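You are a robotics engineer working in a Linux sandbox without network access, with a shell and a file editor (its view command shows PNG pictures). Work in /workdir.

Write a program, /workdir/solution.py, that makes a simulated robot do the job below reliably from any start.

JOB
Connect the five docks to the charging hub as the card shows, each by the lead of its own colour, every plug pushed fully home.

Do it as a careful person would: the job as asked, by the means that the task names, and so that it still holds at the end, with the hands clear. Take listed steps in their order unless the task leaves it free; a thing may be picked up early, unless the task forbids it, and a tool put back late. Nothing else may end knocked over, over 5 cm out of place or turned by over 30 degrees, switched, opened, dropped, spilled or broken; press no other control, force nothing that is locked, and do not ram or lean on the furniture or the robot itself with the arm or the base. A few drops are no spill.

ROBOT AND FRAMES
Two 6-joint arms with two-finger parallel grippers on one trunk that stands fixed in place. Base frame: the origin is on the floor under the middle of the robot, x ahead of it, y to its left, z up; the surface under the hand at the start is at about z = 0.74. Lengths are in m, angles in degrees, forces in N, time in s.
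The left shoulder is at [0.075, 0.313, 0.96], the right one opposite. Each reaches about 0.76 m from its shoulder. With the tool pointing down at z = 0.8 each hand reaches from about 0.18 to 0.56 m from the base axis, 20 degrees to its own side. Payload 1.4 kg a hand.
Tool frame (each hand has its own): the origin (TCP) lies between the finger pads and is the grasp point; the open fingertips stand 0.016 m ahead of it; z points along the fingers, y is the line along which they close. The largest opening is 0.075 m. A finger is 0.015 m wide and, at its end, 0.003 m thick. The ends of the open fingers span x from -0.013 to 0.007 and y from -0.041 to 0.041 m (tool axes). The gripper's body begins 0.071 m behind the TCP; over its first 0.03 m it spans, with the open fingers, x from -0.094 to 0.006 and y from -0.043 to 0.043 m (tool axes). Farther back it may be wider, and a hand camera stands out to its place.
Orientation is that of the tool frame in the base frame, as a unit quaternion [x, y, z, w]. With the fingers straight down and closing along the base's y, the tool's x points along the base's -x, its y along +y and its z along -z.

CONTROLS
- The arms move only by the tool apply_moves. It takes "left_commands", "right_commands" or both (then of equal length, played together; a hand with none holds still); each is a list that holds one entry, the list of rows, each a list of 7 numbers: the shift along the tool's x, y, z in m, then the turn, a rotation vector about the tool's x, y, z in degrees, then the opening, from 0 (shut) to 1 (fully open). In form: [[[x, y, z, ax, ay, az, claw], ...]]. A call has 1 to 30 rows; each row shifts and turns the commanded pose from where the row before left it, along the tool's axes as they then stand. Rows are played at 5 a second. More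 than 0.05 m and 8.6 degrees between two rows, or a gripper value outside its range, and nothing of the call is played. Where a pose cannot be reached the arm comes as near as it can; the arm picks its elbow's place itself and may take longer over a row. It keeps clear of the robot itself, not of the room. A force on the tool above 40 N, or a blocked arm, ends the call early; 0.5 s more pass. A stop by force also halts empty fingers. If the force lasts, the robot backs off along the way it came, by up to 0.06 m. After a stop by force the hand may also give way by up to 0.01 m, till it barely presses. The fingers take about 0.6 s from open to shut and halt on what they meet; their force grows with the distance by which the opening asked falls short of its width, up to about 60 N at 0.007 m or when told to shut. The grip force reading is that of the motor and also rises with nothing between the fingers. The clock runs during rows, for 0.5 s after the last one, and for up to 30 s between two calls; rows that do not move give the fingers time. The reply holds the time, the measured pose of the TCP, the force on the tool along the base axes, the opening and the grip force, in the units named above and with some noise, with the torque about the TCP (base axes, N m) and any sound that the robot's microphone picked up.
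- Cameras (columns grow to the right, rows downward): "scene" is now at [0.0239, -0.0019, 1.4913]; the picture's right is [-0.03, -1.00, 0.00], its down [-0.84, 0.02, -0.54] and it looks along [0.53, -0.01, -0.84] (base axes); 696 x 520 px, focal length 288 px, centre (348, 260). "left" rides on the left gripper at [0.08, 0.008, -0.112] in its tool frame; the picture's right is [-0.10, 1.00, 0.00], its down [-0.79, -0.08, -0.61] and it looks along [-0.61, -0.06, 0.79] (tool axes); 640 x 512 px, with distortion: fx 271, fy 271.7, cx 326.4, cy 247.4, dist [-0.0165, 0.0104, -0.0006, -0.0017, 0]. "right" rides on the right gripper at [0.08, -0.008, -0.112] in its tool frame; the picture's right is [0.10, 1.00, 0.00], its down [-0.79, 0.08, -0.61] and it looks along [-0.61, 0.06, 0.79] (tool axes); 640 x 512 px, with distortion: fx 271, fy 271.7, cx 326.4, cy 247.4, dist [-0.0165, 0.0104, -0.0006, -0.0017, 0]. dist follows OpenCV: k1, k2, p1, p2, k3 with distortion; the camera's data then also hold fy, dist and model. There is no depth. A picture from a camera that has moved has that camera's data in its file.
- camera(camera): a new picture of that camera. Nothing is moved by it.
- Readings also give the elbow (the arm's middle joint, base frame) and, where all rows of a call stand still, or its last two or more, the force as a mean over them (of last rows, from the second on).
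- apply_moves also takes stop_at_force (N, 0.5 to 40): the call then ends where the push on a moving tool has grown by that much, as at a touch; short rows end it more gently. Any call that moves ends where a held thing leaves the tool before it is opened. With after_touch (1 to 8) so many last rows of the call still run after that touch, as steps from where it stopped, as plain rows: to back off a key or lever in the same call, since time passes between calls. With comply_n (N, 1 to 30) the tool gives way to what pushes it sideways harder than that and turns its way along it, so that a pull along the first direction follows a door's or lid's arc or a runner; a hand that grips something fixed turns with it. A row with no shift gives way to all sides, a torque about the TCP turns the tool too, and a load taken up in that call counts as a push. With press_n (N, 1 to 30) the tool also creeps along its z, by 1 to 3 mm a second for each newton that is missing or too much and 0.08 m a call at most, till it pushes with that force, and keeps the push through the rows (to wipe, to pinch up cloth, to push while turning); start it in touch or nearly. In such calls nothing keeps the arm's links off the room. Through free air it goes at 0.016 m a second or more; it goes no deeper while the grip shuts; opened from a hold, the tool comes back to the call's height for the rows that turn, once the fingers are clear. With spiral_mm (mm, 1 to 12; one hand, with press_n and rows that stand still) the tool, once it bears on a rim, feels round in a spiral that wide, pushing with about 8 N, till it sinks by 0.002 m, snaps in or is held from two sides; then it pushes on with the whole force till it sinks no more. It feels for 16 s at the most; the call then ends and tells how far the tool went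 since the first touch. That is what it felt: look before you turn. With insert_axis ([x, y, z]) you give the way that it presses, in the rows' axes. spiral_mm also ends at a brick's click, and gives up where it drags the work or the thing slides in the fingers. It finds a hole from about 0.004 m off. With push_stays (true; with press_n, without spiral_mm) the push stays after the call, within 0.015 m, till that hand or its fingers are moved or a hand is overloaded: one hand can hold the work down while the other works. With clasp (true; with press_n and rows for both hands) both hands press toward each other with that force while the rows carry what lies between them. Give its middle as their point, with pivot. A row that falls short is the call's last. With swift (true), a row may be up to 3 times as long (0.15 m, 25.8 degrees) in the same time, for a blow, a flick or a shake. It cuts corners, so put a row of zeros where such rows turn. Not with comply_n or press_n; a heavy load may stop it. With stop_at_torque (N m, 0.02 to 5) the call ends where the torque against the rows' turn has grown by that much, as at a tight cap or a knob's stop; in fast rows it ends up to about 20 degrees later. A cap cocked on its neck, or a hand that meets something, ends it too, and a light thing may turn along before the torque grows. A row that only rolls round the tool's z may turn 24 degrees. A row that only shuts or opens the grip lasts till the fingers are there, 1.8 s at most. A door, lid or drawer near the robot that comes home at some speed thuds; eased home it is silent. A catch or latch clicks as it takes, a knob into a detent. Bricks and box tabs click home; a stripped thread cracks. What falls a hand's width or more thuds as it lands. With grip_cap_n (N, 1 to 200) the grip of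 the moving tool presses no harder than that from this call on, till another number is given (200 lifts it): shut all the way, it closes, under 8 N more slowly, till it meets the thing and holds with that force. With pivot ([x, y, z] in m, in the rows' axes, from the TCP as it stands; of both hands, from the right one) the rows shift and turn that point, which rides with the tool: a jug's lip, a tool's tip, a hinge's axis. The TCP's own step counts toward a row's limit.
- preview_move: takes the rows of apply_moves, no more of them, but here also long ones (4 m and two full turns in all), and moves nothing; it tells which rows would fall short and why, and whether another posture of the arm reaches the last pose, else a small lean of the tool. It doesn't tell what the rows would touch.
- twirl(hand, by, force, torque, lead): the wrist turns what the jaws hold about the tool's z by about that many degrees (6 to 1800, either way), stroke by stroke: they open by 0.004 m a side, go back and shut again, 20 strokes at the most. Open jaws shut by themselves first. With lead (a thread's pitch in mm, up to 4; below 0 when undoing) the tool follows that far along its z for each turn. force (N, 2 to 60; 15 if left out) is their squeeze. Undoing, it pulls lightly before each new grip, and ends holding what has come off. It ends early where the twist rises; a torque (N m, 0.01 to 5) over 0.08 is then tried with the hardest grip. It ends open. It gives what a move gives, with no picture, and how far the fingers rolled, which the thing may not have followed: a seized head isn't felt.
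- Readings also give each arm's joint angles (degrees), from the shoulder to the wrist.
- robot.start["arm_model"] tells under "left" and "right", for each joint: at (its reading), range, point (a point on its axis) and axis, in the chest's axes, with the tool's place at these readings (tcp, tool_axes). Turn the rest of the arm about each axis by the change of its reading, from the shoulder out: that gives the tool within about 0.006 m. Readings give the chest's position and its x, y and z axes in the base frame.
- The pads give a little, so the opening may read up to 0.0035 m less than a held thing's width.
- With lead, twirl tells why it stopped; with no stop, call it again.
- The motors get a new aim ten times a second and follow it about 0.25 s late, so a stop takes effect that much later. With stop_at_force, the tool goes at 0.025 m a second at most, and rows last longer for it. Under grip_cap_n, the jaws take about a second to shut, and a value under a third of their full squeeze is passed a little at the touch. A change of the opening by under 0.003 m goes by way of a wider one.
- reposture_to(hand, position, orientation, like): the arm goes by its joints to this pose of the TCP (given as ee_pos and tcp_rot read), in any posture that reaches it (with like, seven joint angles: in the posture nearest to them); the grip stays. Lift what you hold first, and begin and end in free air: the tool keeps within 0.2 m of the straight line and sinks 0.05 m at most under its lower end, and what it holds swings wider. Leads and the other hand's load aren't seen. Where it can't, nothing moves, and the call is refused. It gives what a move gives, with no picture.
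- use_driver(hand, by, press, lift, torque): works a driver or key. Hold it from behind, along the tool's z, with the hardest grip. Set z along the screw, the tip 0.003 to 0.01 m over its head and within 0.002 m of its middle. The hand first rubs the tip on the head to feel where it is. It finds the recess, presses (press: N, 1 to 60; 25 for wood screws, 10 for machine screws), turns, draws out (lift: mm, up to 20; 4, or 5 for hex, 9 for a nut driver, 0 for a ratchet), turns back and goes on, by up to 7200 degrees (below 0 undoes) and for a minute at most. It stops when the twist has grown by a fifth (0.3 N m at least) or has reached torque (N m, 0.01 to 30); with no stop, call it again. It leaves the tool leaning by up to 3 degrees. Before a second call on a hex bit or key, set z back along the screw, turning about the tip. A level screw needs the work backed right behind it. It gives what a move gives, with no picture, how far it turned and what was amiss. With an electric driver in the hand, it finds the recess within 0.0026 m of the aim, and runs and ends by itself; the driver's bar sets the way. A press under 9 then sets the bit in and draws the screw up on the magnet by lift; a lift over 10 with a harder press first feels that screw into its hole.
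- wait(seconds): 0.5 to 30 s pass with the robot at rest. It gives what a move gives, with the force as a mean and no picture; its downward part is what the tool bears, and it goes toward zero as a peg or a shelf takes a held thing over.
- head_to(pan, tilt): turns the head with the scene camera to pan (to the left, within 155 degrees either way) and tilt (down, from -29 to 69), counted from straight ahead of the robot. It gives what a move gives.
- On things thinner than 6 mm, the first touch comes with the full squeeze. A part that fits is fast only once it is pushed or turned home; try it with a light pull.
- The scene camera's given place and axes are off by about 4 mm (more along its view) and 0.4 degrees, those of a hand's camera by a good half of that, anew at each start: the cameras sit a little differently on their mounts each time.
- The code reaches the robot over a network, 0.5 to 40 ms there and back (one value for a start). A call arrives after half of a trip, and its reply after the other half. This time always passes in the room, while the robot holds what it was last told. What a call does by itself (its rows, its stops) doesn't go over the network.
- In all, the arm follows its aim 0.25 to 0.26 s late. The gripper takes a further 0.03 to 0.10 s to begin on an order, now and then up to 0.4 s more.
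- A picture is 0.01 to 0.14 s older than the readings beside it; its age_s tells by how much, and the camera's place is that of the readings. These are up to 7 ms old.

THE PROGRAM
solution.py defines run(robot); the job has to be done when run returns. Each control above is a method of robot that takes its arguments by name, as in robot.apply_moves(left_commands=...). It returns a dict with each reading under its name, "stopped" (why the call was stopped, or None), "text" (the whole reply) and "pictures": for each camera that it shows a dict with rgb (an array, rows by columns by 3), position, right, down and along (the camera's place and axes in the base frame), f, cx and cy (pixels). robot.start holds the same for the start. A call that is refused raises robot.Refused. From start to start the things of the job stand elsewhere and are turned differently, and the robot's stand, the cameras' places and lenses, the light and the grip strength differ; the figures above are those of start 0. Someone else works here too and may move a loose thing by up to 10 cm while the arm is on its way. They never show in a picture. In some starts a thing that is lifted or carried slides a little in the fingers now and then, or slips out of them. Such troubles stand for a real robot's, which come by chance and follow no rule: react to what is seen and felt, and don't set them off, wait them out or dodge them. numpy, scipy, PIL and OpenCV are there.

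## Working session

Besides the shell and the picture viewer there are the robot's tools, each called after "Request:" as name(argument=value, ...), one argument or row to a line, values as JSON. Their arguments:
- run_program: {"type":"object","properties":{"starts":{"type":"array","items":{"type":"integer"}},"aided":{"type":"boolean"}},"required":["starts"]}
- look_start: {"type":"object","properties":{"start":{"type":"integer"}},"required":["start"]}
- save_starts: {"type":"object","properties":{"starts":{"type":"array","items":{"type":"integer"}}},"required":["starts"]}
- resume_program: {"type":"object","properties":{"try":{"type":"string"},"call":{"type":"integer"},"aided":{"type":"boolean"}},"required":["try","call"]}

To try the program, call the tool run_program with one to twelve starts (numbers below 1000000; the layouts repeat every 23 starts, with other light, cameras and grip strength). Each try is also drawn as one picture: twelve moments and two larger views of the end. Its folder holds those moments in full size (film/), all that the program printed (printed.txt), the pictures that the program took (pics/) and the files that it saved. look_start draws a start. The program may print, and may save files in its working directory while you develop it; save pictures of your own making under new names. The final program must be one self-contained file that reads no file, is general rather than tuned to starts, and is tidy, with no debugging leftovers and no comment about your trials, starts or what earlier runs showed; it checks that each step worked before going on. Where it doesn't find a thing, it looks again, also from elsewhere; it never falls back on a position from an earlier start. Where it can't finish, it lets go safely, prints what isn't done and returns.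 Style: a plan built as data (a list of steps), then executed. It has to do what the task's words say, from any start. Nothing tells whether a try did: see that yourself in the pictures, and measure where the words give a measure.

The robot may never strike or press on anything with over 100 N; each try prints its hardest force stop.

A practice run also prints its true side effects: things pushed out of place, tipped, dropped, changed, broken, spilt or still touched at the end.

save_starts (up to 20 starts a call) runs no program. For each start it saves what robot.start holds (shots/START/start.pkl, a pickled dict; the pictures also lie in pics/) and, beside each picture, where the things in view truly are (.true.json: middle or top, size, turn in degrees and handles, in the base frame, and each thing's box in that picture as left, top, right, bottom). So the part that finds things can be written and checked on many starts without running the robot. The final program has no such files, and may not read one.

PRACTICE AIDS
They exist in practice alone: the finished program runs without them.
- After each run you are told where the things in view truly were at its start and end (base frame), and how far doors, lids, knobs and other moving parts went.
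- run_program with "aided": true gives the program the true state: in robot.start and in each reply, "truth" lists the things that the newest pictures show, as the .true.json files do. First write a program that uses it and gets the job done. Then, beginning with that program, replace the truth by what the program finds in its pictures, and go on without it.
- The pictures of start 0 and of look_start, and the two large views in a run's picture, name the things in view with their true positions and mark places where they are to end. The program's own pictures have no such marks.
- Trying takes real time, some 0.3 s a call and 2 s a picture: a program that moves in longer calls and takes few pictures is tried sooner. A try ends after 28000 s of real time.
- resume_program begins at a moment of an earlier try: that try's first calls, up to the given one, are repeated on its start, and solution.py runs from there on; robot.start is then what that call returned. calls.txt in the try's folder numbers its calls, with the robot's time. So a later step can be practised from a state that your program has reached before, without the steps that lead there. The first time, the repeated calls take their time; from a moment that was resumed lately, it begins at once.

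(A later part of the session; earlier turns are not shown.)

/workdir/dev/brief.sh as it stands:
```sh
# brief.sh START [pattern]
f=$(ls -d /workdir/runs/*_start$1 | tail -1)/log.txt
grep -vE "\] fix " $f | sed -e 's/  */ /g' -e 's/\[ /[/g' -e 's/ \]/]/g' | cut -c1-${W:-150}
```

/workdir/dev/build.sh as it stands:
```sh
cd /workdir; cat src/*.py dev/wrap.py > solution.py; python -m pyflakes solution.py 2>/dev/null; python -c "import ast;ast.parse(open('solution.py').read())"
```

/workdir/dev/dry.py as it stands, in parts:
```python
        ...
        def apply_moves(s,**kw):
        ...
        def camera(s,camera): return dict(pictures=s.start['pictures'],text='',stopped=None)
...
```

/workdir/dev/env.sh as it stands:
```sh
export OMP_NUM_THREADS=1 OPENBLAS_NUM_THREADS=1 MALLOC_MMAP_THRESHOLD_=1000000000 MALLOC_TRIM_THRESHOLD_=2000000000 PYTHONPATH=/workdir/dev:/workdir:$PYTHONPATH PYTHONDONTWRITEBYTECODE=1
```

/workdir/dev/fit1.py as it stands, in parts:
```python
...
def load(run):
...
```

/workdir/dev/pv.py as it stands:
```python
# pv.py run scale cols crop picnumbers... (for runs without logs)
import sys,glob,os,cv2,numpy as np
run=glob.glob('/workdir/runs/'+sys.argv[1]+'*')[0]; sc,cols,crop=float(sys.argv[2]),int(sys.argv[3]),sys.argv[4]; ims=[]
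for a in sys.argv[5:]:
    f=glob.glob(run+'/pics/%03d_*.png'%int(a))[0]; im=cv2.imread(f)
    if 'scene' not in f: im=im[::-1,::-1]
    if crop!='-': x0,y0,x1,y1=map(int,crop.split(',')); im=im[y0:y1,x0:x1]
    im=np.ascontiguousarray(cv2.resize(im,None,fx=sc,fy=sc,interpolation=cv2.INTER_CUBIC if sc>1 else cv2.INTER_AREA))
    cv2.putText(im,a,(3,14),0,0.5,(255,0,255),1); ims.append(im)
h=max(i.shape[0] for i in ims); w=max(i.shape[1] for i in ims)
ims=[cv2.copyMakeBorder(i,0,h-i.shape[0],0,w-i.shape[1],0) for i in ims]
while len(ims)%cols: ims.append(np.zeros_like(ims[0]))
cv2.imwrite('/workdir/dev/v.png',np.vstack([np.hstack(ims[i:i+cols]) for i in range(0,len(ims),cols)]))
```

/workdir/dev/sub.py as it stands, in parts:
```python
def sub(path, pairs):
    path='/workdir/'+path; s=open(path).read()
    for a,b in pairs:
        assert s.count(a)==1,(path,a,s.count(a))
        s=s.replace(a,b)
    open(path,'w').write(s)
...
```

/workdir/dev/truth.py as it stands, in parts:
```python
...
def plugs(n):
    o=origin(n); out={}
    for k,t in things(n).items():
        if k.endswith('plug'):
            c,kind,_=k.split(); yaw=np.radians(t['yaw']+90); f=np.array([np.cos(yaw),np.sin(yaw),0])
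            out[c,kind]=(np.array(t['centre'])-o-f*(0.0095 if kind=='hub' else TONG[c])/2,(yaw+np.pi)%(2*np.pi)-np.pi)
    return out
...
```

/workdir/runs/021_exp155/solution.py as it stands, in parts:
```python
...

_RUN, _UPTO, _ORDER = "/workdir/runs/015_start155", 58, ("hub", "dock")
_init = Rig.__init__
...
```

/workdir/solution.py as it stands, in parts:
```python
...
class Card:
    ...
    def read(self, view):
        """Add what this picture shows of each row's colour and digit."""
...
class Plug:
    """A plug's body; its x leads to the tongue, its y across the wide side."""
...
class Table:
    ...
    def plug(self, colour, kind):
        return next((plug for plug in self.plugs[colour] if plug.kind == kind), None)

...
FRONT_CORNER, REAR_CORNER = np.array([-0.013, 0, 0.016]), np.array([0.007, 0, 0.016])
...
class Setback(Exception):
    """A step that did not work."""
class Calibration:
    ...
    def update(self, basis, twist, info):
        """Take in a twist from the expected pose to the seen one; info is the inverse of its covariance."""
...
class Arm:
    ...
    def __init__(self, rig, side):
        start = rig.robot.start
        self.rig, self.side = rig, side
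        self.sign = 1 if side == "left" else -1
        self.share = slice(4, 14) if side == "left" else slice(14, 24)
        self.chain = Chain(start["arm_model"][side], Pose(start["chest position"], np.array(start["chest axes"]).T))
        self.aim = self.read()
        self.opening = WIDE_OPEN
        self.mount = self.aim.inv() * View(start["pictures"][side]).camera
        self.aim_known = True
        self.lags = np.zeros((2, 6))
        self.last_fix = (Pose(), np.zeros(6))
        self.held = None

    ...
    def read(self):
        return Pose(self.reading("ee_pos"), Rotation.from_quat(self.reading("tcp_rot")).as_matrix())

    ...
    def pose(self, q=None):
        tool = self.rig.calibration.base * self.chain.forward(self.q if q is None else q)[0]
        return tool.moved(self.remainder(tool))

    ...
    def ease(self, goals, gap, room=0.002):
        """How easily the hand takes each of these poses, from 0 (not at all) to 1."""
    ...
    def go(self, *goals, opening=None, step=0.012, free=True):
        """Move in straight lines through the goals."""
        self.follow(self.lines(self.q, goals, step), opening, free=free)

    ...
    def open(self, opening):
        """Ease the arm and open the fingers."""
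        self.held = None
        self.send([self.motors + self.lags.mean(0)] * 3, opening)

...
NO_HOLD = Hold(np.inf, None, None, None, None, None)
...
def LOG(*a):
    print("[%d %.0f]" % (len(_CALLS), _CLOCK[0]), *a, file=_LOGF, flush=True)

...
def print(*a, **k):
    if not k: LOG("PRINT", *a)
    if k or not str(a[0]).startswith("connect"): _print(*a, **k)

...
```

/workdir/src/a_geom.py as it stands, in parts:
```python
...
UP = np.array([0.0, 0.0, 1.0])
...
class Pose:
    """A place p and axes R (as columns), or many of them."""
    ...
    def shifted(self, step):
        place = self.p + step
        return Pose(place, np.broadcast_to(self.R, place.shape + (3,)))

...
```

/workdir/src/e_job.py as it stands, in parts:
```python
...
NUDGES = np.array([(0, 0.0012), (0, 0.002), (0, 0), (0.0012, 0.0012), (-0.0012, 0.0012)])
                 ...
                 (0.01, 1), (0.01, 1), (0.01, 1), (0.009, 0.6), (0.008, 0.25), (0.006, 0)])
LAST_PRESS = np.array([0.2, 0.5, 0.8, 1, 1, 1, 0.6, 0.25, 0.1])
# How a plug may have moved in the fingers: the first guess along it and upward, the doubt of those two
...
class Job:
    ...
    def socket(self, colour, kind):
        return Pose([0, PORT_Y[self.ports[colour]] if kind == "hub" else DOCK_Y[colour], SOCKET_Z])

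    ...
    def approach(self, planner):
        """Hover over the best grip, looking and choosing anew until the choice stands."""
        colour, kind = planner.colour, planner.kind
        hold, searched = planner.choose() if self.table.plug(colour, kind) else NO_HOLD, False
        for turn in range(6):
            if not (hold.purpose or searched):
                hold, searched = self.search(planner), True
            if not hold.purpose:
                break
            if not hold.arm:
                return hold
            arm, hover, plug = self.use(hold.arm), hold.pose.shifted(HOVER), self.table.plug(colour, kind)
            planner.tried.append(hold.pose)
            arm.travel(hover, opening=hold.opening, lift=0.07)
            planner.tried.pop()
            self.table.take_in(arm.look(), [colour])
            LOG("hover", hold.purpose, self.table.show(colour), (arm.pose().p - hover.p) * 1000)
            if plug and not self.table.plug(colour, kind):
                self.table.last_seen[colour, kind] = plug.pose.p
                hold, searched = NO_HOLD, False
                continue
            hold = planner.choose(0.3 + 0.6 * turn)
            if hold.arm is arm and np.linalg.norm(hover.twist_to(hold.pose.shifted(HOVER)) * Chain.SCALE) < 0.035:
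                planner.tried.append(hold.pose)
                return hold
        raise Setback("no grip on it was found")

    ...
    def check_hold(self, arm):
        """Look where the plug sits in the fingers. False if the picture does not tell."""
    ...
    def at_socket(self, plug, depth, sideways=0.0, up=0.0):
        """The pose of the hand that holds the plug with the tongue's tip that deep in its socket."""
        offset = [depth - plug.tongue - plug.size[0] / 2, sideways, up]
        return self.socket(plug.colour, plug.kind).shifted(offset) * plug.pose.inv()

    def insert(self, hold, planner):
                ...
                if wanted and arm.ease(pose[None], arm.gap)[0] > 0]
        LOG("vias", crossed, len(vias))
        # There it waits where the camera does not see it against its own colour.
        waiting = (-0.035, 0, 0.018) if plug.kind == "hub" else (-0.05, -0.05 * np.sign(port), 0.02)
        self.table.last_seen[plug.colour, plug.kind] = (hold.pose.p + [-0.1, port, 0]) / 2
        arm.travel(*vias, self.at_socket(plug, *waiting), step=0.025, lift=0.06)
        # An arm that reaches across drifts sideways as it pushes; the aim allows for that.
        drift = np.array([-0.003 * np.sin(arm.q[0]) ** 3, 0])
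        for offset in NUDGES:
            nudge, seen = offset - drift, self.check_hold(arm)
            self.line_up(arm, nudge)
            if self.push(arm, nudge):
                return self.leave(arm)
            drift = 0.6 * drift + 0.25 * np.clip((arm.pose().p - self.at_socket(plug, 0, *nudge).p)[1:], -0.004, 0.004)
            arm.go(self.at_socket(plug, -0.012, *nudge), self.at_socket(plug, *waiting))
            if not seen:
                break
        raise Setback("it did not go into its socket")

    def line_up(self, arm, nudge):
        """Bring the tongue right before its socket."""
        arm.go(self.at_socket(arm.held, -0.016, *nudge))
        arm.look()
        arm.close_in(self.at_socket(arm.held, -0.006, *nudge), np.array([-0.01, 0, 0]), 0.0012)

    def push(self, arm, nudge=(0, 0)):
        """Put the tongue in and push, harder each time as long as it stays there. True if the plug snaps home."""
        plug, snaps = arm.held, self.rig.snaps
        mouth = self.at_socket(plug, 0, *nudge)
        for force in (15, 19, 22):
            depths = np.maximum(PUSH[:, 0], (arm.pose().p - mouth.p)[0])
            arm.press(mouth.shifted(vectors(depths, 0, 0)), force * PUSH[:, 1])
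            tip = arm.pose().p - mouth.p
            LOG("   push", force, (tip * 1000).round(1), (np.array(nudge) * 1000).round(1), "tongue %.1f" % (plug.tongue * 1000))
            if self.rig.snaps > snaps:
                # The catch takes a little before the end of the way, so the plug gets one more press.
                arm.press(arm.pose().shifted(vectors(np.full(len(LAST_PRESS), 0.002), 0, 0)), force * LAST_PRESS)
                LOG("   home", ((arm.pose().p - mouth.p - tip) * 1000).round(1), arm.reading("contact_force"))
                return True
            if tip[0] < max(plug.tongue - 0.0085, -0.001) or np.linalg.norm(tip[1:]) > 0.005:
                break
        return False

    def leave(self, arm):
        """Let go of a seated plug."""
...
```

View /workdir/dev/v.png

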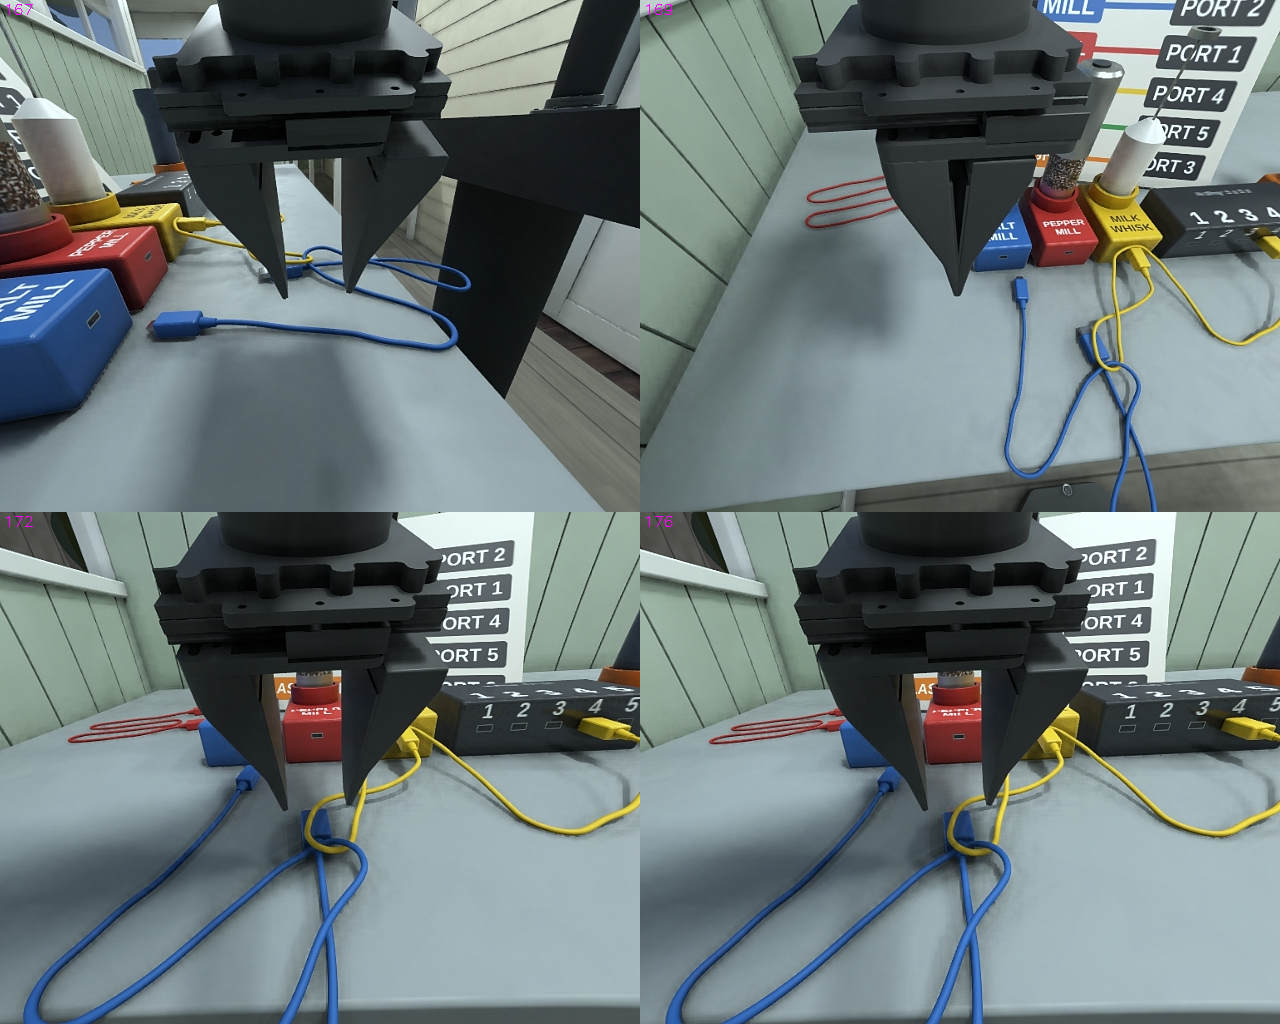

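```bash
cd /workdir && ls dev | tr '\n' ' '; echo; tail -50 runs/025_exp215/solution.py; cat dev/sub.py; sed -n 60,100p dev/wrap.py
```

```text
a1.py a2.py aims.py base.py body.py brief.sh build.sh c1.py cards.pkl cd1.py cd2.py cd3.py cd4.py creep.py drags.pkl dry.py env.sh exp1.py exp2.py exp3.py exp4.py exp5.py exp6.py fake.py final.py fit1.py fit2.py fit3.py fit4.py fol.py fol117.pkl fol122.pkl fol125.pkl fol127.pkl fric.py fric2.py front.npy g1.py g2.pkl g2.py g3.py g4.py kin.py lib.py m0.png m1.png m2.png m3.png mont.py poses.pkl pp.py pstat.py pushes.py pv.py r0.py r1.py r2.py r3.py r4.py rep.py sd1.py sets.py sheet.py show.py story.py sub.py t1.py t2.py t3.py t4.py t5.py t6.py t7.py t8.py tb.py truth.py u1.py u2.py u3.py u4.py u5.py u6.py u7.py v.png v006.pkl v1.png v2.png vis.py vw.py w1.py w2.py w3.py wrap.py 

SEQ=[('apply_moves', {'right_commands': [[[-0.005606035493750938, 0.0023848590325689645, 0.0031376390049907, -1.2311891238832113, 0.02215486228201156, 0.4981022106464524, 0.0], [-0.002640534421080254, -9.417385371479625e-05, 0.0013989207147909744, 0.011660868727051967, -0.003504148303314524, -0.02828911776188604, 0.0], [-0.0026404691786174883, -9.948615740168476e-05, 0.0013984760840252686, 0.01142128299950952, -0.003907149971583725, -0.029251220112043577, 0.0], [-0.002640329267783903, -0.00010448790593581281, 0.0013980551289954346, 0.01118438934277895, -0.00428308315330674, -0.030122290862519358, 0.0], [-0.01103494333122168, 0.000579393262433392, 0.00018477503706010312, -0.1099036371199207, -2.1922588547829447, 0.09834511723100492, 0.0], [-0.016632163168954217, 0.0008698604624615136, 0.0002125127008365535, -0.1646758467391978, -3.288343906957271, 0.14881649011355488, 0.0], [-0.027920484549807334, 0.0014464608028010861, 8.008513555313179e-05, -0.27402918235763524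, -5.4804529359977465, 0.2514298129166569, 0.0], [-0.04230386270909481, 0.002171596836538725, -0.0002522952091907893, -0.4102006990410695, -8.220391111635635, 0.38490436383788784, 0.0], [-0.042764130515790866, 0.002231363151199317, 0.0005652825162965613, -0.40939066116752987, -8.220037558289222, 0.3939039752818053, 0.0], [0.0, 0.0, 0.0, 9.10506588379129e-17, 1.857210939382063e-15, -4.406934752993831e-17, 0.0], [0.0, 0.0, 0.0, 0.0, 0.0, 0.0, 0.0], [0.0285159410115019, -0.0018032899510607714, -0.007924689567462131, 0.2650880497980927, 5.3129923549190865, -0.24799121453274622, 0.0], [0.029134441465104688, -0.001708917176463931, -0.005241695695102938, 0.26508804979809264, 5.312992354919083, -0.24799121453274636, 0.0], [0.04224902439682454, -0.0025633783982627056, -0.011119826302727343, 0.4056481016743591, 8.24830701717183, -0.37765392238936674, 0.0], [0.03206086416231824, -0.0017184447822846116, -0.0047023488783065615, 0.307501230681618, 5.979596811883943, -0.25598582355828325, 0.0], [0.0, 0.0, 0.0, 3.666731001075808e-17, -1.41401449316657e-15, 4.3309356782027644e-16, 0.0]]]}), ('apply_moves', {'right_commands': [[[0.0005740335610161518, -0.00029977394847569006, 0.005616250072520923, 0.3902407973507907, 0.44348345137435724, -0.6330734548003638, 0.28800000000000003], [0.0, 0.0, 0.0, -2.954424332505122e-16, -3.4269825465714885e-15, 8.331873164904876e-17, 0.28800000000000003], [0.0, 0.0, 0.0, 0.0, 0.0, 0.0, 0.28800000000000003]]]}), ('apply_moves', {'right_commands': [[[-0.0004997713871607301, -0.0006899314120963895, -0.014149369255010924, 0.128781543429701, 0.2720636895672101, -0.03113419279786152, 0.28800000000000003], [0.0001643171558769474, -0.00028490789748497614, -0.008115931795234455, 0.012877363632929652, 0.27588969144653824, -0.01118724165203486, 0.28800000000000003],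 [-0.0016701482585484984, -0.00012001283775231464, -0.005809103453596476, -0.0038396388309478516, -0.022224587952048663, 0.0019243210516546145, 0.28800000000000003], [-0.0011787085986992851, -3.080872158606196e-05, -0.00253502906888059, -0.004968934497276472, -0.06495773909444212, 0.003384993563022598, 0.28800000000000003], [0.0, 0.0, 0.0, -1.3791438396094124e-16, -4.067751744460409e-16, 1.5638966047660042e-17, 0.28800000000000003]]]}), ('apply_moves', {'right_commands': [[[0.01704185011105397, -0.0008262005776757952, -0.008838112111619112, -0.016629970435822455, -1.5009445575846925, 0.37155667233300427, 0.0], [0.02151060680100081, -0.0004967106337303573, -0.013487333771322052, 0.060085655462105404, 0.07720706357498013, 0.1606917019585622, 0.0], [0.02140375528833849, -0.0022382749396638313, -0.013489590898178805, 0.19145744924331717, 0.08151600505568503, 0.08559288437597998, 0.0], [0.003682001893706044, -0.028631968092751925, 0.005607224146140344, -1.8727781933000542, 3.913454447954734, -3.017582551951968, 0.0], [0.000795260746667914, -0.025851716913782075, -1.4022894295528943e-05, -1.4112172815217905, 0.961348930384966, -1.9921060079753867, 0.0], [0.0016796890604536818, -0.02577130596152727, -0.0005328907141444184, -1.5445386402533763, 0.4543129036882804, -1.878002948622803, 0.0], [0.0025125010675970394, -0.0256475906860546, -0.0011032661871844818, -1.5709071036411033, -0.07893398601346548, -1.7894246050610074, 0.0], [0.003289841663412285, -0.02549919236965903, -0.0016994205167945031, -1.4872080139996762, -0.6154645442809041, -1.725794255503794, 0.0], [0.004011630975231384, -0.025339585757378602, -0.0022911729679576665, -1.2940293282882562, -1.1313742545053125, -1.6856541136842267, 0.0], [-0.020989069232949853, 0.003366283459041941, 0.011775120687917195, 0.3722089459106919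, 0.7773277566481257, -0.2590052564323922, 0.0], [-0.020680943126024642, 0.0009604567641198214, 0.01050597174943313, -0.37905776747632836, -0.17083635013518847, -1.0158562667488364, 0.0], [-0.020634847352593577, 0.0005749413714206675, 0.010557151177110313, -0.4022522475486914, -0.1764907565550955, -1.009163156451427, 0.0], [-0.020576569273311085, 0.0001830635921070689, 0.010605889867729923, -0.4236445516554817, -0.18151198789921869, -1.002854578439307, 0.0], [-0.020477284736209245, -0.0002136481998439299, 0.010707098819491834, -0.44338941134075416, -0.18574873985774268, -0.9967732403910626, 0.0], [-0.02015863375052629, -0.000617900953750028, 0.011203980719340367, -0.4617841943548852, -0.18872536681484633, -0.9906414481631133, 0.0], [-0.020057381030588073, -0.001014128853328411, 0.01123907858821116, -0.4785075812581144, -0.19127997567511387, -0.984653737571089, 0.0], [-0.02005975414313632, -0.0011925661652311126, 0.011298848623704338, -0.5673563362376234, -0.23576058606866382, -0.9786203616041601, 0.0], [-0.020218547274446275, -0.0010313319302578394, 0.011406975792505936, -0.7736570178395129, -0.3456685367895516, -0.9724330038021821, 0.0], [-0.02028452383961521, -0.0009297801298191466, 0.011516800642406011, -0.9658872072212462, -0.44266595310119095, -0.9659377372501965, 0.0], [-0.0200598467050902, -0.001206575691351408, 0.011573335551222419, -1.0362084809992451, -0.46714466465213633, -0.9925142146400098, 0.0], [-0.01875756188896871, -0.0032270957141077306, 0.011359619242256369, -0.5614351584201105, -0.17765552994885722, -1.3345170041995864, 0.0], [0.011398418153817924, 0.00014850061683191473, 0.017905774920912332, -0.047591118791005624, 0.07933894895872795, 0.029641988625260136, 0.0], [0.0026705879651077735, -0.000113753442483433, 0.004592848282469031, 0.0003615053968749427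, -0.000599691356734116, -0.00022295889919152968, 0.0], [0.0, 0.0, 0.0, 1.4702786511194665e-15, -1.7868456792939287e-15, -2.0369887605552408e-15, 0.0]]]}), ('camera', {'camera': 'right'}), ('apply_moves', {'right_commands': [[[0.00027245546236265294, -0.01729874606696602, -0.0021784559580055873, 2.0315135977299246, -0.7143920085602717, 0.29272250478442347, 0.0], [0.0035597868050643022, -0.0037885697946137276, 0.004180910198532728, 0.3238821968704406, 0.13790542237885658, 0.35849989681712646, 0.0], [0.013657451175391966, 0.004225781291758879, 0.011572220629863572, -0.7409449982790716, 1.223553533305758, 0.42765712378701154, 0.0], [0.002566668200711053, -4.613754198956599e-05, 0.004578926761825197, 0.0004304834977954318, -0.000712046814414047, -0.0002493599650128431, 0.0], [0.0011001333838112082, -1.966743357806333e-05, 0.001962324588361486, 0.0001888212495758215, -0.00031239495498247533, -0.0001094326641073416, 0.0], [0.0, 0.0, 0.0, -7.302647386197844e-16, 1.1390395764080135e-15, 3.5432004735220977e-16, 0.0]]]}), ('apply_moves', {'right_commands': [[[-0.0011710727355564998, 0.003707662337516071, 0.004224880493471639, -0.532931979137252, -0.3558365670552928, -0.7978845819523773, 0.0], [0.0019565558081140466, -0.001065237899732896, 0.0030335159899813613, 0.009047471862190046, -0.178357076782156, -0.22382020558300098, 0.0], [0.0004309461035393314, -0.0005666654231268886, 0.0009063947491812496, 0.032122271019354054, -0.12100049707140606, -0.11241453901223296, 0.0], [0.0, 0.0, 0.0, -8.730613586988676e-16, 1.5257240528088307e-15, -8.0320783135624535e-16, 0.0]]]}), ('apply_moves', {'right_commands': [[[0.03212586369986503, 0.008994150739803475, -0.011447628039837676, -0.08119052065594512, 5.30192253356206, 3.8896714057632558, 0.0], [0.010606957685525109, 0.000539130060043469, -0.005313043484433622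, 0.49587481576681985, -0.04382297298600716, 0.8371214906421363, 0.0], [0.010419747608583996, 0.0005175176379341728, -0.005258845668941525, 0.4219777180959441, -0.08578688560127701, 0.8378227110853274, 0.0], [0.01036671796473232, 0.0003071486407020263, -0.005247896207120295, 0.4203109096761861, -0.08615233119070208, 0.8384442270704867, 0.0], [0.010321823286800758, 0.00010494755489243168, -0.005238706149581551, 0.4184926531675113, -0.08639132105685836, 0.8391642007362535, 0.0], [0.010281101168963414, -9.177025511264425e-05, -0.005230132876488214, 0.41654671261409, -0.08655299101348458, 0.839969347440642, 0.0], [0.010242376799626474, -0.00028445084175687807, -0.005221548711485946, 0.4144834867467539, -0.0866660495628676, 0.8408524085052197, 0.0], [0.010204332243961889, -0.00047394730409078267, -0.00521257646188189, 0.4123065982856483, -0.08675092197384957, 0.841808246034047, 0.0], [0.010166107103367406, -0.0006607965311060671, -0.005202975588809111, 0.41001559268562277, -0.08682499609646148, 0.8428321702385099, 0.0], [0.010127104619129579, -0.000845352702002089, -0.0051925867597817366, 0.407607305546463, -0.08690486092260319, 0.8439193155359608, 0.0], [0.010086888549738382, -0.001027856949408712, -0.005181302067222449, 0.4050768620931837, -0.08700682376067914, 0.8450646610701337, 0.0], [0.010045124508696657, -0.0012084756142831665, -0.0051690476035878286, 0.4024186991750275, -0.08714631767163988, 0.8462634510521158, 0.0], [0.010001545011761648, -0.0013873222295799348, -0.005155772475126885, 0.3996276963015062, -0.08733673589921473, 0.8475117479672801, 0.0], [0.00985340311513394, -0.001484636426476671, -0.0051142715991828736, 0.33166855870000966, -0.12252127671054085, 0.7075840657806539, 0.0], [0.009720132490276256, -0.0015716707090934756, -0.00500608731855734, 0.2572748393317918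, -0.1629080206227739, 0.5176066916684341, 0.0], [0.009620823472935913, -0.0016241382606165256, -0.004801435329631065, 0.18119955055023987, -0.20764151377922924, 0.3169928644172361, 0.0], [0.009430209749790364, -0.0015446041487425788, -0.004774108338730376, 0.10340803258914594, -0.2568414446771325, 0.2183477028663681, 0.0], [0.009214842699290626, -0.0008780078240154809, -0.004752428673028386, 0.022944365250332555, -0.31253461808459737, 0.849128210053682, 0.0], [0.009406311320811267, -0.0015143086812495765, -0.00485162038170206, 0.19095785852686992, -0.2234553222662275, 0.848894835823371, 0.0], [0.009683454765977317, -0.00226742109441902, -0.00495294647555844, 0.3950799780642847, -0.10701333895554004, 0.8497312341046265, 0.0], [0.00961953074656774, -0.002439453386435031, -0.004934511095173066, 0.3923168225692391, -0.10915314686286766, 0.851161619738052, 0.0], [0.009552287741479315, -0.0026105457270729215, -0.004915048687042178, 0.3895479939085274, -0.11144494525165237, 0.8525615203493322, 0.0], [0.009481642797876777, -0.0027808170115625197, -0.004894583628221261, 0.38679063511924927, -0.11390396645832905, 0.853904785710458, 0.0], [0.009407527154575823, -0.002950404153740316, -0.004873145898178999, 0.38406466418401697, -0.11654407390273377, 0.8551616595175167, 0.0], [0.009329891261996237, -0.0031194609807604357, -0.004850770623612055, 0.38139378736982815, -0.11937542796598531, 0.8562993167477166, 0.0], [0.009248711018489675, -0.0032881574356148913, -0.004827497661634261, 0.37880618857563014, -0.12240255653621053, 0.8572822533485978, 0.0], [0.0064173567620599, -0.0024196966348215554, -0.003364627709351864, 0.26368403549768143, -0.08758553442905619, 0.6005816710955807, 0.0], [0.0027333840953641664, -0.0010723235378565232, -0.0014380784034310201, 0.11264816236106148, -0.03803529878778034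, 0.25749233896679, 0.0], [0.0, 0.0, 0.0, -1.2620286963311212e-16, -1.5833386239343255e-15, -1.5231083796506481e-16, 0.0]]]}), ('apply_moves', {'right_commands': [[[-0.026200413247785104, -0.003117498531455709, -0.005436509511923426, 0.13005711855073798, -4.029765909392284, -1.4323888058723642, 0.0], [-0.026431198332757422, -0.0037859316773886653, -0.0035769488604353583, 0.13005711855073845, -4.029765909392287, -1.4323888058723644, 0.0], [-0.006460063000906069, 0.00042752393594980287, -0.010063836850265184, 0.003110611181348962, -0.004597205131204375, -0.0021514461973384602, 0.0], [-0.004514609532859426, 0.0003061540150568476, -0.007048874486345891, 0.0021244346329871593, -0.00315668044132558, -0.0014800277643343429, 0.0], [-0.001932799324009138, 0.0001329437799587052, -0.0030217737522110766, 0.0008950327648144287, -0.0013339740628959546, -0.0006261280330929566, 0.0], [0.0, 0.0, 0.0, -5.948593432562038e-17, 1.954577872297278e-15, -4.280658112448166e-18, 0.0]]]}), ('apply_moves', {'right_commands': [[[-0.014007108757987607, 0.0008042626091458449, -0.024406224348066385, 0.21866846605499063, 0.4084146338993195, 0.058520235174862566, 0.0], [-0.01658574233859511, 0.0011864462517969798, -0.02660136581425243, 0.006235155238662673, -0.009967501135142652, -0.004639153728486699, 0.0], [-0.016456411107331426, 0.0012540196899619716, -0.026560605250250835, 0.005053721650208126, -0.00823537429439443, -0.0038434489440900854, 0.0], [-0.016327998825365286, 0.0013080955615042411, -0.02649169524703099, 0.003832894551867007, -0.006344039071347502, -0.002962970720604608, 0.0], [0.0028184232162912215, 0.012851162941228955, 0.005174009359838028, -0.968449813969811, 4.599761755261125, 1.4428976143513181, 0.0], [0.002707011626604472, 0.01269033441705103, 0.005611931188162944, -0.9684498139698117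, 4.599761755261125, 1.4428976143513184, 0.0], [-0.0010671307976130029, 0.023229379901906877, 0.0010637862074122095, -0.009707820585201985, 7.212664047064935, 1.0808599075649012, 0.0], [-0.0009536224668591498, 0.023092220320948098, 0.0010899222673621534, 1.2110389194722786, 7.067741523714302, 0.4488221204909776, 0.0], [-0.0010861841716387488, 0.023032710484861996, 0.0006175995706028115, 2.4234665302851672, 6.708818181747426, -0.10753941785322195, 0.0], [-0.000927045797675885, 0.016111942681787728, -0.00027340309242041005, 2.394663124859573, 4.373859022085422, -0.357872721492207, 0.0], [-0.0004515492765956308, 0.0068948717321131725, -0.0004214783288374324, 1.1949584875560602, 1.7744535376684183, -0.21573487860378796, 0.0], [0.0, 0.0, 0.0, -2.6275029400924373e-16, -5.327636239370207e-18, -5.2500067741749225e-17, 0.0]]]}), ('camera', {'camera': 'right'})]
def run(robot):
    for i,(n,kw) in enumerate(SEQ):
        r=getattr(robot,n)(**kw)
        heard=[l for l in r["text"].splitlines() if l.startswith("heard")]
        if n=="apply_moves":
            for cam in ("right","scene"):
                t=[t for t in robot.camera(camera=cam)["truth"] if t["name"]=="green dock plug"]
                if t: break
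            print(198+i,heard,t and {k:v for k,v in t[0].items() if k in("centre","yaw","size")})
def sub(path, pairs):
    path='/workdir/'+path; s=open(path).read()
    for a,b in pairs:
        assert s.count(a)==1,(path,a,s.count(a))
        s=s.replace(a,b)
    open(path,'w').write(s)
def between(path,a,b,new):
    path='/workdir/'+path; s=open(path).read(); i=s.index(a); j=s.index(b,i) if b else len(s)
    open(path,'w').write(s[:i]+new+s[j:])
    h = _choose(self, inertia)
    if h.purpose != "insert" or h.cost > 2:
        import zlib
        t = self.table; pl = lambda p: (p.colour, p.kind, p.pose.p, p.pose.R)
        _pickle.dump(dict(call=len(_CALLS), colour=self.colour, kind=self.kind, cables={k: zlib.compress((v * 255).astype(np.uint8).tobytes()) for k, v in t.cables.items()},
             plugs=[pl(p) for p in sum(t.plugs.values(), [])], seated=[pl(p) for p in t.seated.values()], socket=self.socket.p, mean=self.rig.calibration.mean, station=(self.rig.calibration.station.p, self.rig.calibration.station.R),
             card=t.card.place, purpose=h.purpose, cost=h.cost, pose=h.pose and (h.pose.p, h.pose.R), end=h.end and (h.end.p, h.end.R)), _TABLES); _TABLES.flush()
    return h
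Planner.choose = _choose2
```

```bash
cd /workdir && . dev/env.sh && cat > /tmp/e.py <<'E'
import sys; sys.path.insert(0,'/workdir/dev')
from sub import *
sub('src/e_job.py',[
("LAST_PRESS = np","PUSH_FORCES = (15, 19, 22)\nLAST_PRESS = np"),
("""            if plug and not self.table.plug(colour, kind):
                self.table.last_seen[colour, kind] = plug.pose.p
                hold, searched = NO_HOLD, False
                continue
""","""            if plug and not self.table.plug(colour, kind):
                if not searched or np.linalg.norm(self.table.last_seen[colour, kind] - plug.pose.p) > 0.008:
                    self.table.last_seen[colour, kind] = plug.pose.p
                    hold, searched = NO_HOLD, False
                    continue
                # The search has found it where it was, so it is only hidden from here.
                LOG("trusted")
                self.table.plugs[colour].append(plug)
"""),
("""        for offset in NUDGES:
            nudge, seen = offset - drift, self.check_hold(arm)
            self.line_up(arm, nudge)
            if self.push(arm, nudge):
                return self.leave(arm)
            drift = 0.6 * drift + 0.25 * np.clip((arm.pose().p - self.at_socket(plug, 0, *nudge).p)[1:], -0.004, 0.004)
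            arm.go(self.at_socket(plug, -0.012, *nudge), self.at_socket(plug, *waiting))
            if not seen:
                break
        raise Setback("it did not go into its socket")
""","""        for number, offset in enumerate(NUDGES):
            nudge, seen = offset - drift, self.check_hold(arm)
            self.line_up(arm, nudge)
            if self.push(arm, nudge, PUSH_FORCES[:number + 2]):
                return self.leave(arm)
            tip = arm.pose().p - self.at_socket(plug, 0, *nudge).p
            drift = 0.6 * drift + 0.25 * np.clip(tip[1:], -0.004, 0.004)
            arm.go(self.at_socket(plug, -0.012, *nudge), self.at_socket(plug, *waiting))
            if not seen:
                break
            if number % 2 or tip[0] > plug.tongue - 0.0075:
                self.shed_cable(arm, self.at_socket(plug, *waiting))
        raise Setback("it did not go into its socket")

    @staticmethod
    def shed_cable(arm, pose):
        \"\"\"From the pose, draw the plug backward over the table, so that a cable on its tongue stays behind.\"\"\"
        low = pose.shifted((0.002 - pose(REAR_CORNER)[2]) * UP)
        course = low.shifted(np.array([(0, 0, 0), (-0.045, 0, 0), (-0.045, 0, 0.03)]))
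        LOG("shed", arm.ease(course, arm.gap))
        if arm.ease(course, arm.gap).all():
            arm.go(*course, pose, free=False)
"""),
("def push(self, arm, nudge=(0, 0)):","def push(self, arm, nudge=(0, 0), forces=PUSH_FORCES):"),
("for force in (15, 19, 22):","for force in forces:"),
])
E
python /tmp/e.py; cat > dev/resume.py <<'E'
# resume.py RUN 'colour kind' ... : a dev build that can begin in mid-try, with these plugs seated
import sys,pickle,glob,subprocess,numpy as np
subprocess.run(['sh','/workdir/dev/build.sh'])
start=pickle.load(open(glob.glob('/workdir/runs/'+sys.argv[1]+'*/calls.pkl')[0],'rb'))
keep={k:start[k] for k in ('arm_model','chest position','chest axes')}
open('/workdir/solution.py','a').write('''
from numpy import array
_KEEP=%r
_SEATED=%r
_run2=run
def run(robot):
    s=robot.start
    for side in ("left","right"):
        p=list(s[side+"_ee_pos"]); p[2]+=0.03
        s=robot.reposture_to(hand=side,position=p,orientation=list(s[side+"_tcp_rot"]),like=list(s[side+"_joint angles"]))
    s=dict(robot.wait(seconds=0.5)); s.update(_KEEP); s["pictures"]={c:robot.camera(camera=c)["pictures"][c] for c in ("left","right","scene")}
    class P:
        start=s; Refused=robot.Refused
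        def __getattr__(_,n): return getattr(robot,n)
    _run2(P())
_rc=Job.read_card
def read_card(self):
    _rc(self)
    for c,k in _SEATED:
        self.table.seated[c,k]=Plug(c,k,self.socket(c,k).shifted([-0.0137,0,0])); self.rig.snaps+=1
        self.table.plugs[c]=[p for p in self.table.plugs[c] if p.kind!=k]
Job.read_card=read_card
'''%(keep,[tuple(a.split()) for a in sys.argv[2:]]))
E
python dev/resume.py 028_start231 'yellow hub'; python - <<'E'
import numpy as np
exec(open('/workdir/src/a_geom.py').read())
p=Pose().shifted(np.zeros((3,3))); print([x.p for x in [*p]])
E
```

```text
[array([0., 0., 0.]), array([0., 0., 0.]), array([0., 0., 0.])]
```

Request:
resume_program(
  try="027_start231",
  call=116,
)

```text
start 231: the program ran to its end; ended at 672 s after 252 calls; force stops 0; side effects: none; picture: runs/029_start231/film.png
truly, at the start (base frame, m): blue charging lead middle [0.413, 0.331, 0.743]; blue hub plug middle [0.363, 0.23, 0.746], turned 175.0 degrees; blue dock plug middle [0.447, 0.224, 0.746], turned 175.0 degrees; red charging lead middle [0.635, 0.433, 0.742]; red hub plug middle [0.62, 0.322, 0.746], turned -166.0 degrees; red dock plug middle [0.701, 0.344, 0.746], turned -166.0 degrees; yellow charging lead middle [0.366, 0.325, 0.742]; yellow hub plug middle [0.319, 0.222, 0.746], turned 178.0 degrees; yellow dock plug middle [0.403, 0.224, 0.746], turned 171.0 degrees; green charging lead middle [0.444, -0.52, 0.742]; green hub plug middle [0.396, -0.418, 0.746], turned 3.0 degrees; green dock plug middle [0.48, -0.413, 0.746], turned 3.0 degrees; orange charging lead middle [0.607, -0.445, 0.742]; orange hub plug middle [0.632, -0.336, 0.746], turned -35.0 degrees; orange dock plug middle [0.7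, -0.385, 0.746], turned -35.0 degrees; cordless wine opener middle [0.559, -0.292, 0.875], turned -90.0 degrees
truly, at the end (base frame, m): blue charging lead middle [0.37, 0.069, 0.754]; blue hub plug middle [0.47, -0.038, 0.77], turned -92.0 degrees; blue dock plug middle [0.469, 0.232, 0.77], turned -89.0 degrees; red charging lead middle [0.366, 0.093, 0.75]; red hub plug middle [0.47, -0.006, 0.77], turned -90.0 degrees; red dock plug middle [0.469, 0.152, 0.77], turned -90.0 degrees; yellow charging lead middle [0.38, 0.004, 0.75]; yellow hub plug middle [0.47, -0.102, 0.77], turned -90.0 degrees; yellow dock plug middle [0.471, 0.072, 0.77], turned -90.0 degrees; green charging lead middle [0.369, -0.202, 0.749]; green hub plug middle [0.47, -0.134, 0.77], turned -90.0 degrees; green dock plug middle [0.471, -0.292, 0.77], turned -90.0 degrees; orange charging lead middle [0.369, -0.178, 0.75]; orange hub plug middle [0.47, -0.07, 0.77], turned -89.0 degrees; orange dock plug middle [0.469, -0.212, 0.77], turned -90.0 degrees; cordless wine opener middle [0.559, -0.292, 0.875], turned -90.0 degrees
Not connected: nothing
```

```bash
cd /workdir && . dev/env.sh && W=150 sh dev/brief.sh 231 | sed -n 5,62p
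```

```text
[21 284] card {'blue': 2, 'red': 1, 'yellow': 4, 'green': 5, 'orange': 3} [0.4 0.4 0.4 0.4 0.2] [0.28 0.35 0.4 0.28 0.1]
[23 289] hover insert yd92(-73,99,z6,a-12) [-0.6147 -1.8111 7.7592]
[23 289] HOLD yellow dock insert left cost 0.4 [-0.0864 0.1021 0.0184] tilt 30 heading -12 None
[24 292] close [2.6 -1.6 3.8]
[26 294] close [-1.3 0.2 -2.1]
[27 295] down 0.004 [2. -2.8 -0.8] [-0.8, -1.0, 1.4]
[28 296] down 0.007 [1.9 -2.5 -1.5] [-2.1, -0.5, 7.7]
[29 298] took gap 12.8 [2.5138 -1.4565 -1.5613] height -0.5 plug z 5.7
[31 299] held 0 fit 0.74 [0.7 -0.3 0.] [-0.3 -0.7 -0.7] front 8.2 rear z -5.7 | free 0.74 [0.9 -0.3 -0.1]
[31 299] vias False 0
[33 301] held 0 fit 0.60 [0. -0.1 -0.] [-0.4 -0.1 -0.3] front 8.3 rear z -5.7 | free 0.59 [-0.1 -0.1 0.]
[36 305] close [0.3 -1.8 1.8]
[38 307] close [0.5 1. 1.3]
[40 309] close [0.3 -0.3 0.5]
[41 313] heard: snap
[41 313] push 15 [10.8 -1.9 -1.2] [1.1 1.2] tongue 10.5
[42 316] home [0.8 0.6 -0.2] [-4.8, 1.0, 1.1]
[42 316] SEATED yellow dock
[46 321] hover insert bh95(-110,226,z6,a6) bdS72(-34,282,z7,a2) [-0.8811 0.9611 2.461]
[46 321] HOLD blue hub insert left cost 0.1 [-0.1224 0.2247 0.0185] tilt 25 heading 6 None
[47 324] close [0.5 -1.9 2.7]
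[48 326] down 0.004 [0.7 -1.4 -1.5] [-1.8, -0.5, 4.8]
[49 327] took gap 16.9 [0.5551 0.7647 -1.7428] height -0.7 plug z 6.0
[51 329] held 0 fit 0.80 [0.8 -0.2 0.] [-0.3 -0.4 -0.3] front 5.9 rear z -5.7 | free 0.80 [0.8 -0.2 0.]
[51 329] vias False 1
[53 333] held 0 fit 0.86 [0.3 -0.1 0.2] [-0.2 -1.1 -0.2] front 5.7 rear z -5.7 | free 0.87 [0.1 -0. 0.3]
[56 337] close [-1.3 1.6 0.5]
[58 339] close [0.4 0.2 0.5]
[59 343] heard: snap
[59 343] push 15 [9.7 -1.6 -0.1] [1.3 1.2] tongue 9.5
[60 345] home [1. 0.9 -0.1] [-4.8, 3.1, -0.7]
[60 345] SEATED blue hub
[64 351] seen 0 bd89(-37,259,z6,a59) rh93(136,396,z5,a-74) rd92(216,416,z6,a-74) oh91(148,-270,z5,a54) od89(216,-318,z6,a55) gh92(-84,-353,z6,a93) gd9
[66 357] hover insert bd94(-37,258,z6,a60) [-0.7409 -3.0488 8.2334]
[66 357] HOLD blue dock insert left cost 0.4 [-0.0435 0.247 0.0184] tilt 30 heading 60 None
[67 359] close [2.1 -2.7 4.6]
[69 361] close [-2.2 -0.5 -0.7]
[70 363] down 0.004 [0.3 -1.5 -1.] [-1.9, -0.2, 0.4]
[71 364] down 0.007 [1.2 -2.1 -1.9] [-0.9, -1.1, 3.9]
[72 365] took gap 13.0 [-1.0671 -0.7052 -1.9753] height -1.0 plug z 5.9
[74 367] held 0 fit 0.90 [1.3 -0.6 0.2] [-0.1 0.1 -0.4] front 3.6 rear z -6.0 | free 0.91 [0.2 -0.5 0.9]
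[74 367] vias False 0
[76 370] held 2 fit 0.64 [2.3 -0. -0.8] [-0.6 -0.1 0.1] front 1.3 rear z -5.1 | free 0.66 [2.7 -0.1 -1.1]
[79 374] close [-0.9 -2.4 1.7]
[81 376] close [-0.8 -0. 1.]
[82 380] push 15 [5. -1.8 -1.3] [0.2 1.2] tongue 6.5
[83 384] heard: snap
[83 384] push 19 [7.5 -1.9 -1.6] [0.2 1.2] tongue 6.5
[84 387] home [1. 0.4 0.4] [-4.3, 1.7, 1.0]
[84 387] SEATED blue dock
[88 395] hover insert rd93(218,417,z4,a-75) rh93(138,396,z4,a-76) [-0.9107 -5.4129 0.2704]
[88 395] HOLD red hub insert left cost 1.7 [0.1322 0.4092 0.0178] tilt 40 heading -66 None
[89 399] close [3.1 -2.9 4.6]
[91 401] close [-0.4 -5.7 0.5]
[93 403] close [0.5 -4. 3.1]
[95 406] close! [0.2 -3.3 -1.6]
[96 407] down 0.004 [-2.3 -2.1 -3.1] [-3.8, -1.7, 3.4]
[97 408] down 0.007 [-2.1 -3.1 -3.1] [-2.6, -0.4, 5.5]
```

```bash
cd /workdir && . dev/env.sh && ls runs/029_start231/pics | grep png | head -24 | tr '\n' ' '; P=$(ls runs/029_start231/pics | grep png | grep -v '^000' | cut -c1-3 | sed -n 14,19p); python dev/pv.py 029_start231 1 3 100,60,540,420 $P
```

```text
147_left.png 148_right.png 149_scene.png 153_scene.png 155_right.png 156_right.png 158_right.png 161_right.png 164_left.png 165_left.png 168_left.png 170_left.png 172_left.png 175_left.png 183_left.png 185_left.png 187_left.png 199_left.png 205_left.png 207_left.png 209_left.png 219_left.png 221_left.png 230_left.png 
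```

View /workdir/dev/v.png

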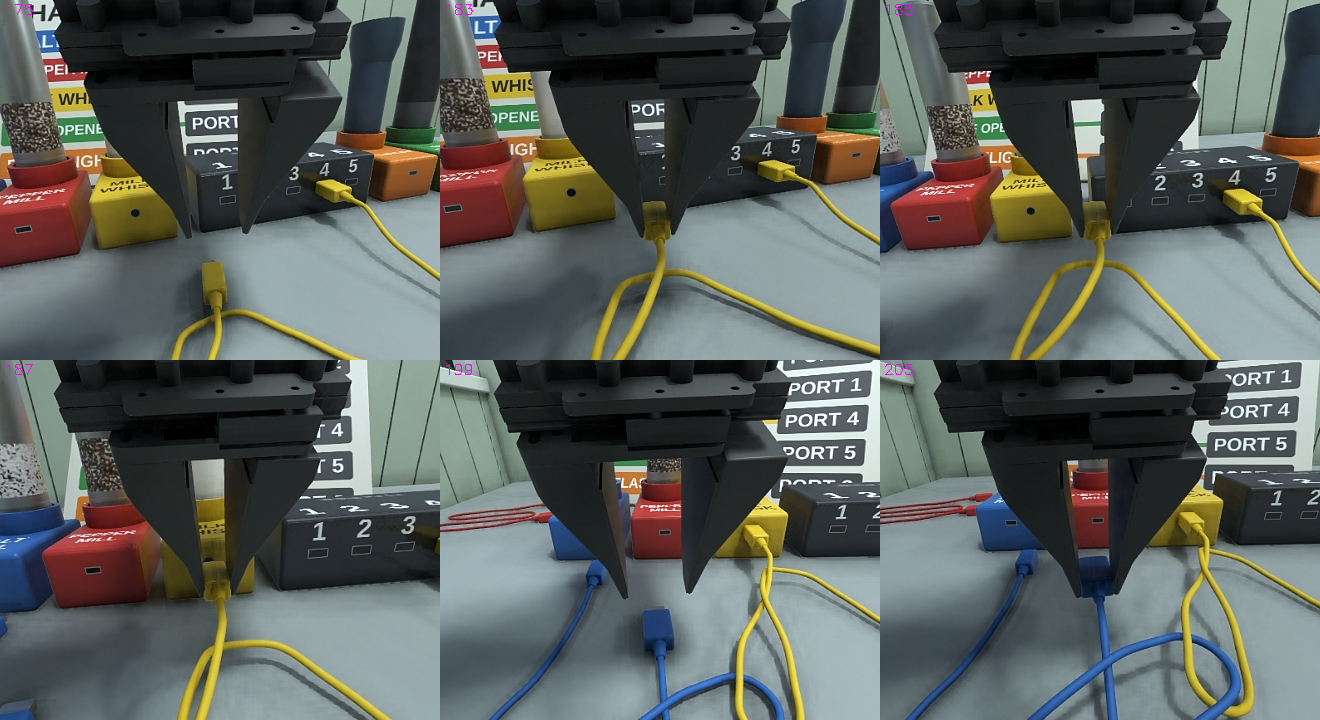

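```bash
cd /workdir && cat > solution.py <<'E'
import numpy as np
from scipy.spatial.transform import Rotation
def run(robot):
    R=Rotation.from_quat(robot.start["left_tcp_rot"]).as_matrix()
    robot.camera(camera="left")
    for d in [(0,0,-0.043),(-0.05,0,0),(0,0,0.035),(0.05,0,0.008)]:
        r=robot.apply_moves(left_commands=[[[*(R.T@np.array(d)/4),0,0,0,0]]*4])
        print(r["left_ee_pos"],r["left_contact_force"])
        robot.camera(camera="left")
E
```

```text
(no output)
```

Request:
resume_program(
  try="027_start231",
  call=73,
)

```text
start 231: the program ran to its end; ended at 148 s after 9 calls; force stops 0; side effects: yellow charge lead b is still touched; picture: runs/030_start231/film.png
truly, at the start (base frame, m): blue charging lead middle [0.413, 0.331, 0.743]; blue hub plug middle [0.363, 0.23, 0.746], turned 175.0 degrees; blue dock plug middle [0.447, 0.224, 0.746], turned 175.0 degrees; red charging lead middle [0.635, 0.433, 0.742]; red hub plug middle [0.62, 0.322, 0.746], turned -166.0 degrees; red dock plug middle [0.701, 0.344, 0.746], turned -166.0 degrees; yellow charging lead middle [0.366, 0.325, 0.742]; yellow hub plug middle [0.319, 0.222, 0.746], turned 178.0 degrees; yellow dock plug middle [0.403, 0.224, 0.746], turned 171.0 degrees; green charging lead middle [0.444, -0.52, 0.742]; green hub plug middle [0.396, -0.418, 0.746], turned 3.0 degrees; green dock plug middle [0.48, -0.413, 0.746], turned 3.0 degrees; orange charging lead middle [0.607, -0.445, 0.742]; orange hub plug middle [0.632, -0.336, 0.746], turned -35.0 degrees; orange dock plug middle [0.7, -0.385, 0.746], turned -35.0 degrees; cordless wine opener middle [0.559, -0.292, 0.875], turned -90.0 degrees
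truly, at the end (base frame, m): blue charging lead middle [0.293, 0.162, 0.743]; blue hub plug middle [0.373, 0.155, 0.746], turned -87.0 degrees; blue dock plug middle [0.449, 0.213, 0.746], turned -88.0 degrees; red charging lead middle [0.635, 0.433, 0.742]; red dock plug middle [0.701, 0.344, 0.746], turned -166.0 degrees; yellow charging lead middle [0.341, -0.008, 0.766]; yellow hub plug middle [0.47, -0.102, 0.77], turned -91.0 degrees; yellow dock plug middle [0.407, 0.014, 0.81], turned -88.0 degrees; green charging lead middle [0.444, -0.52, 0.742]; green hub plug middle [0.396, -0.418, 0.746], turned 3.0 degrees; green dock plug middle [0.48, -0.413, 0.746], turned 3.0 degrees; orange charging lead middle [0.607, -0.445, 0.742]; orange hub plug middle [0.632, -0.336, 0.746], turned -35.0 degrees; orange dock plug middle [0.7, -0.385, 0.746], turned -35.0 degrees; cordless milk whisk middle [0.559, 0.072, 0.872], turned -90.0 degrees; cordless pepper mill middle [0.559, 0.152, 0.862], turned -90.0 degrees
[0.3964, 0.0071, 0.7916] [-0.4, 0.0, 0.6]
[0.3439, 0.0105, 0.7706] [0.8, -2.0, -0.4]
[0.3418, 0.0128, 0.8017] [0.1, 0.2, -0.6]
[0.3927, 0.0089, 0.8273] [-1.3, 2.4, -0.7]
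```

```bash
cd /workdir && . dev/env.sh && P=$(ls runs/030_start231/pics | grep png | cut -c1-3 | tail -5); python dev/pv.py 030_start231 1 3 100,60,540,420 $P
```

```text
(no output)
```

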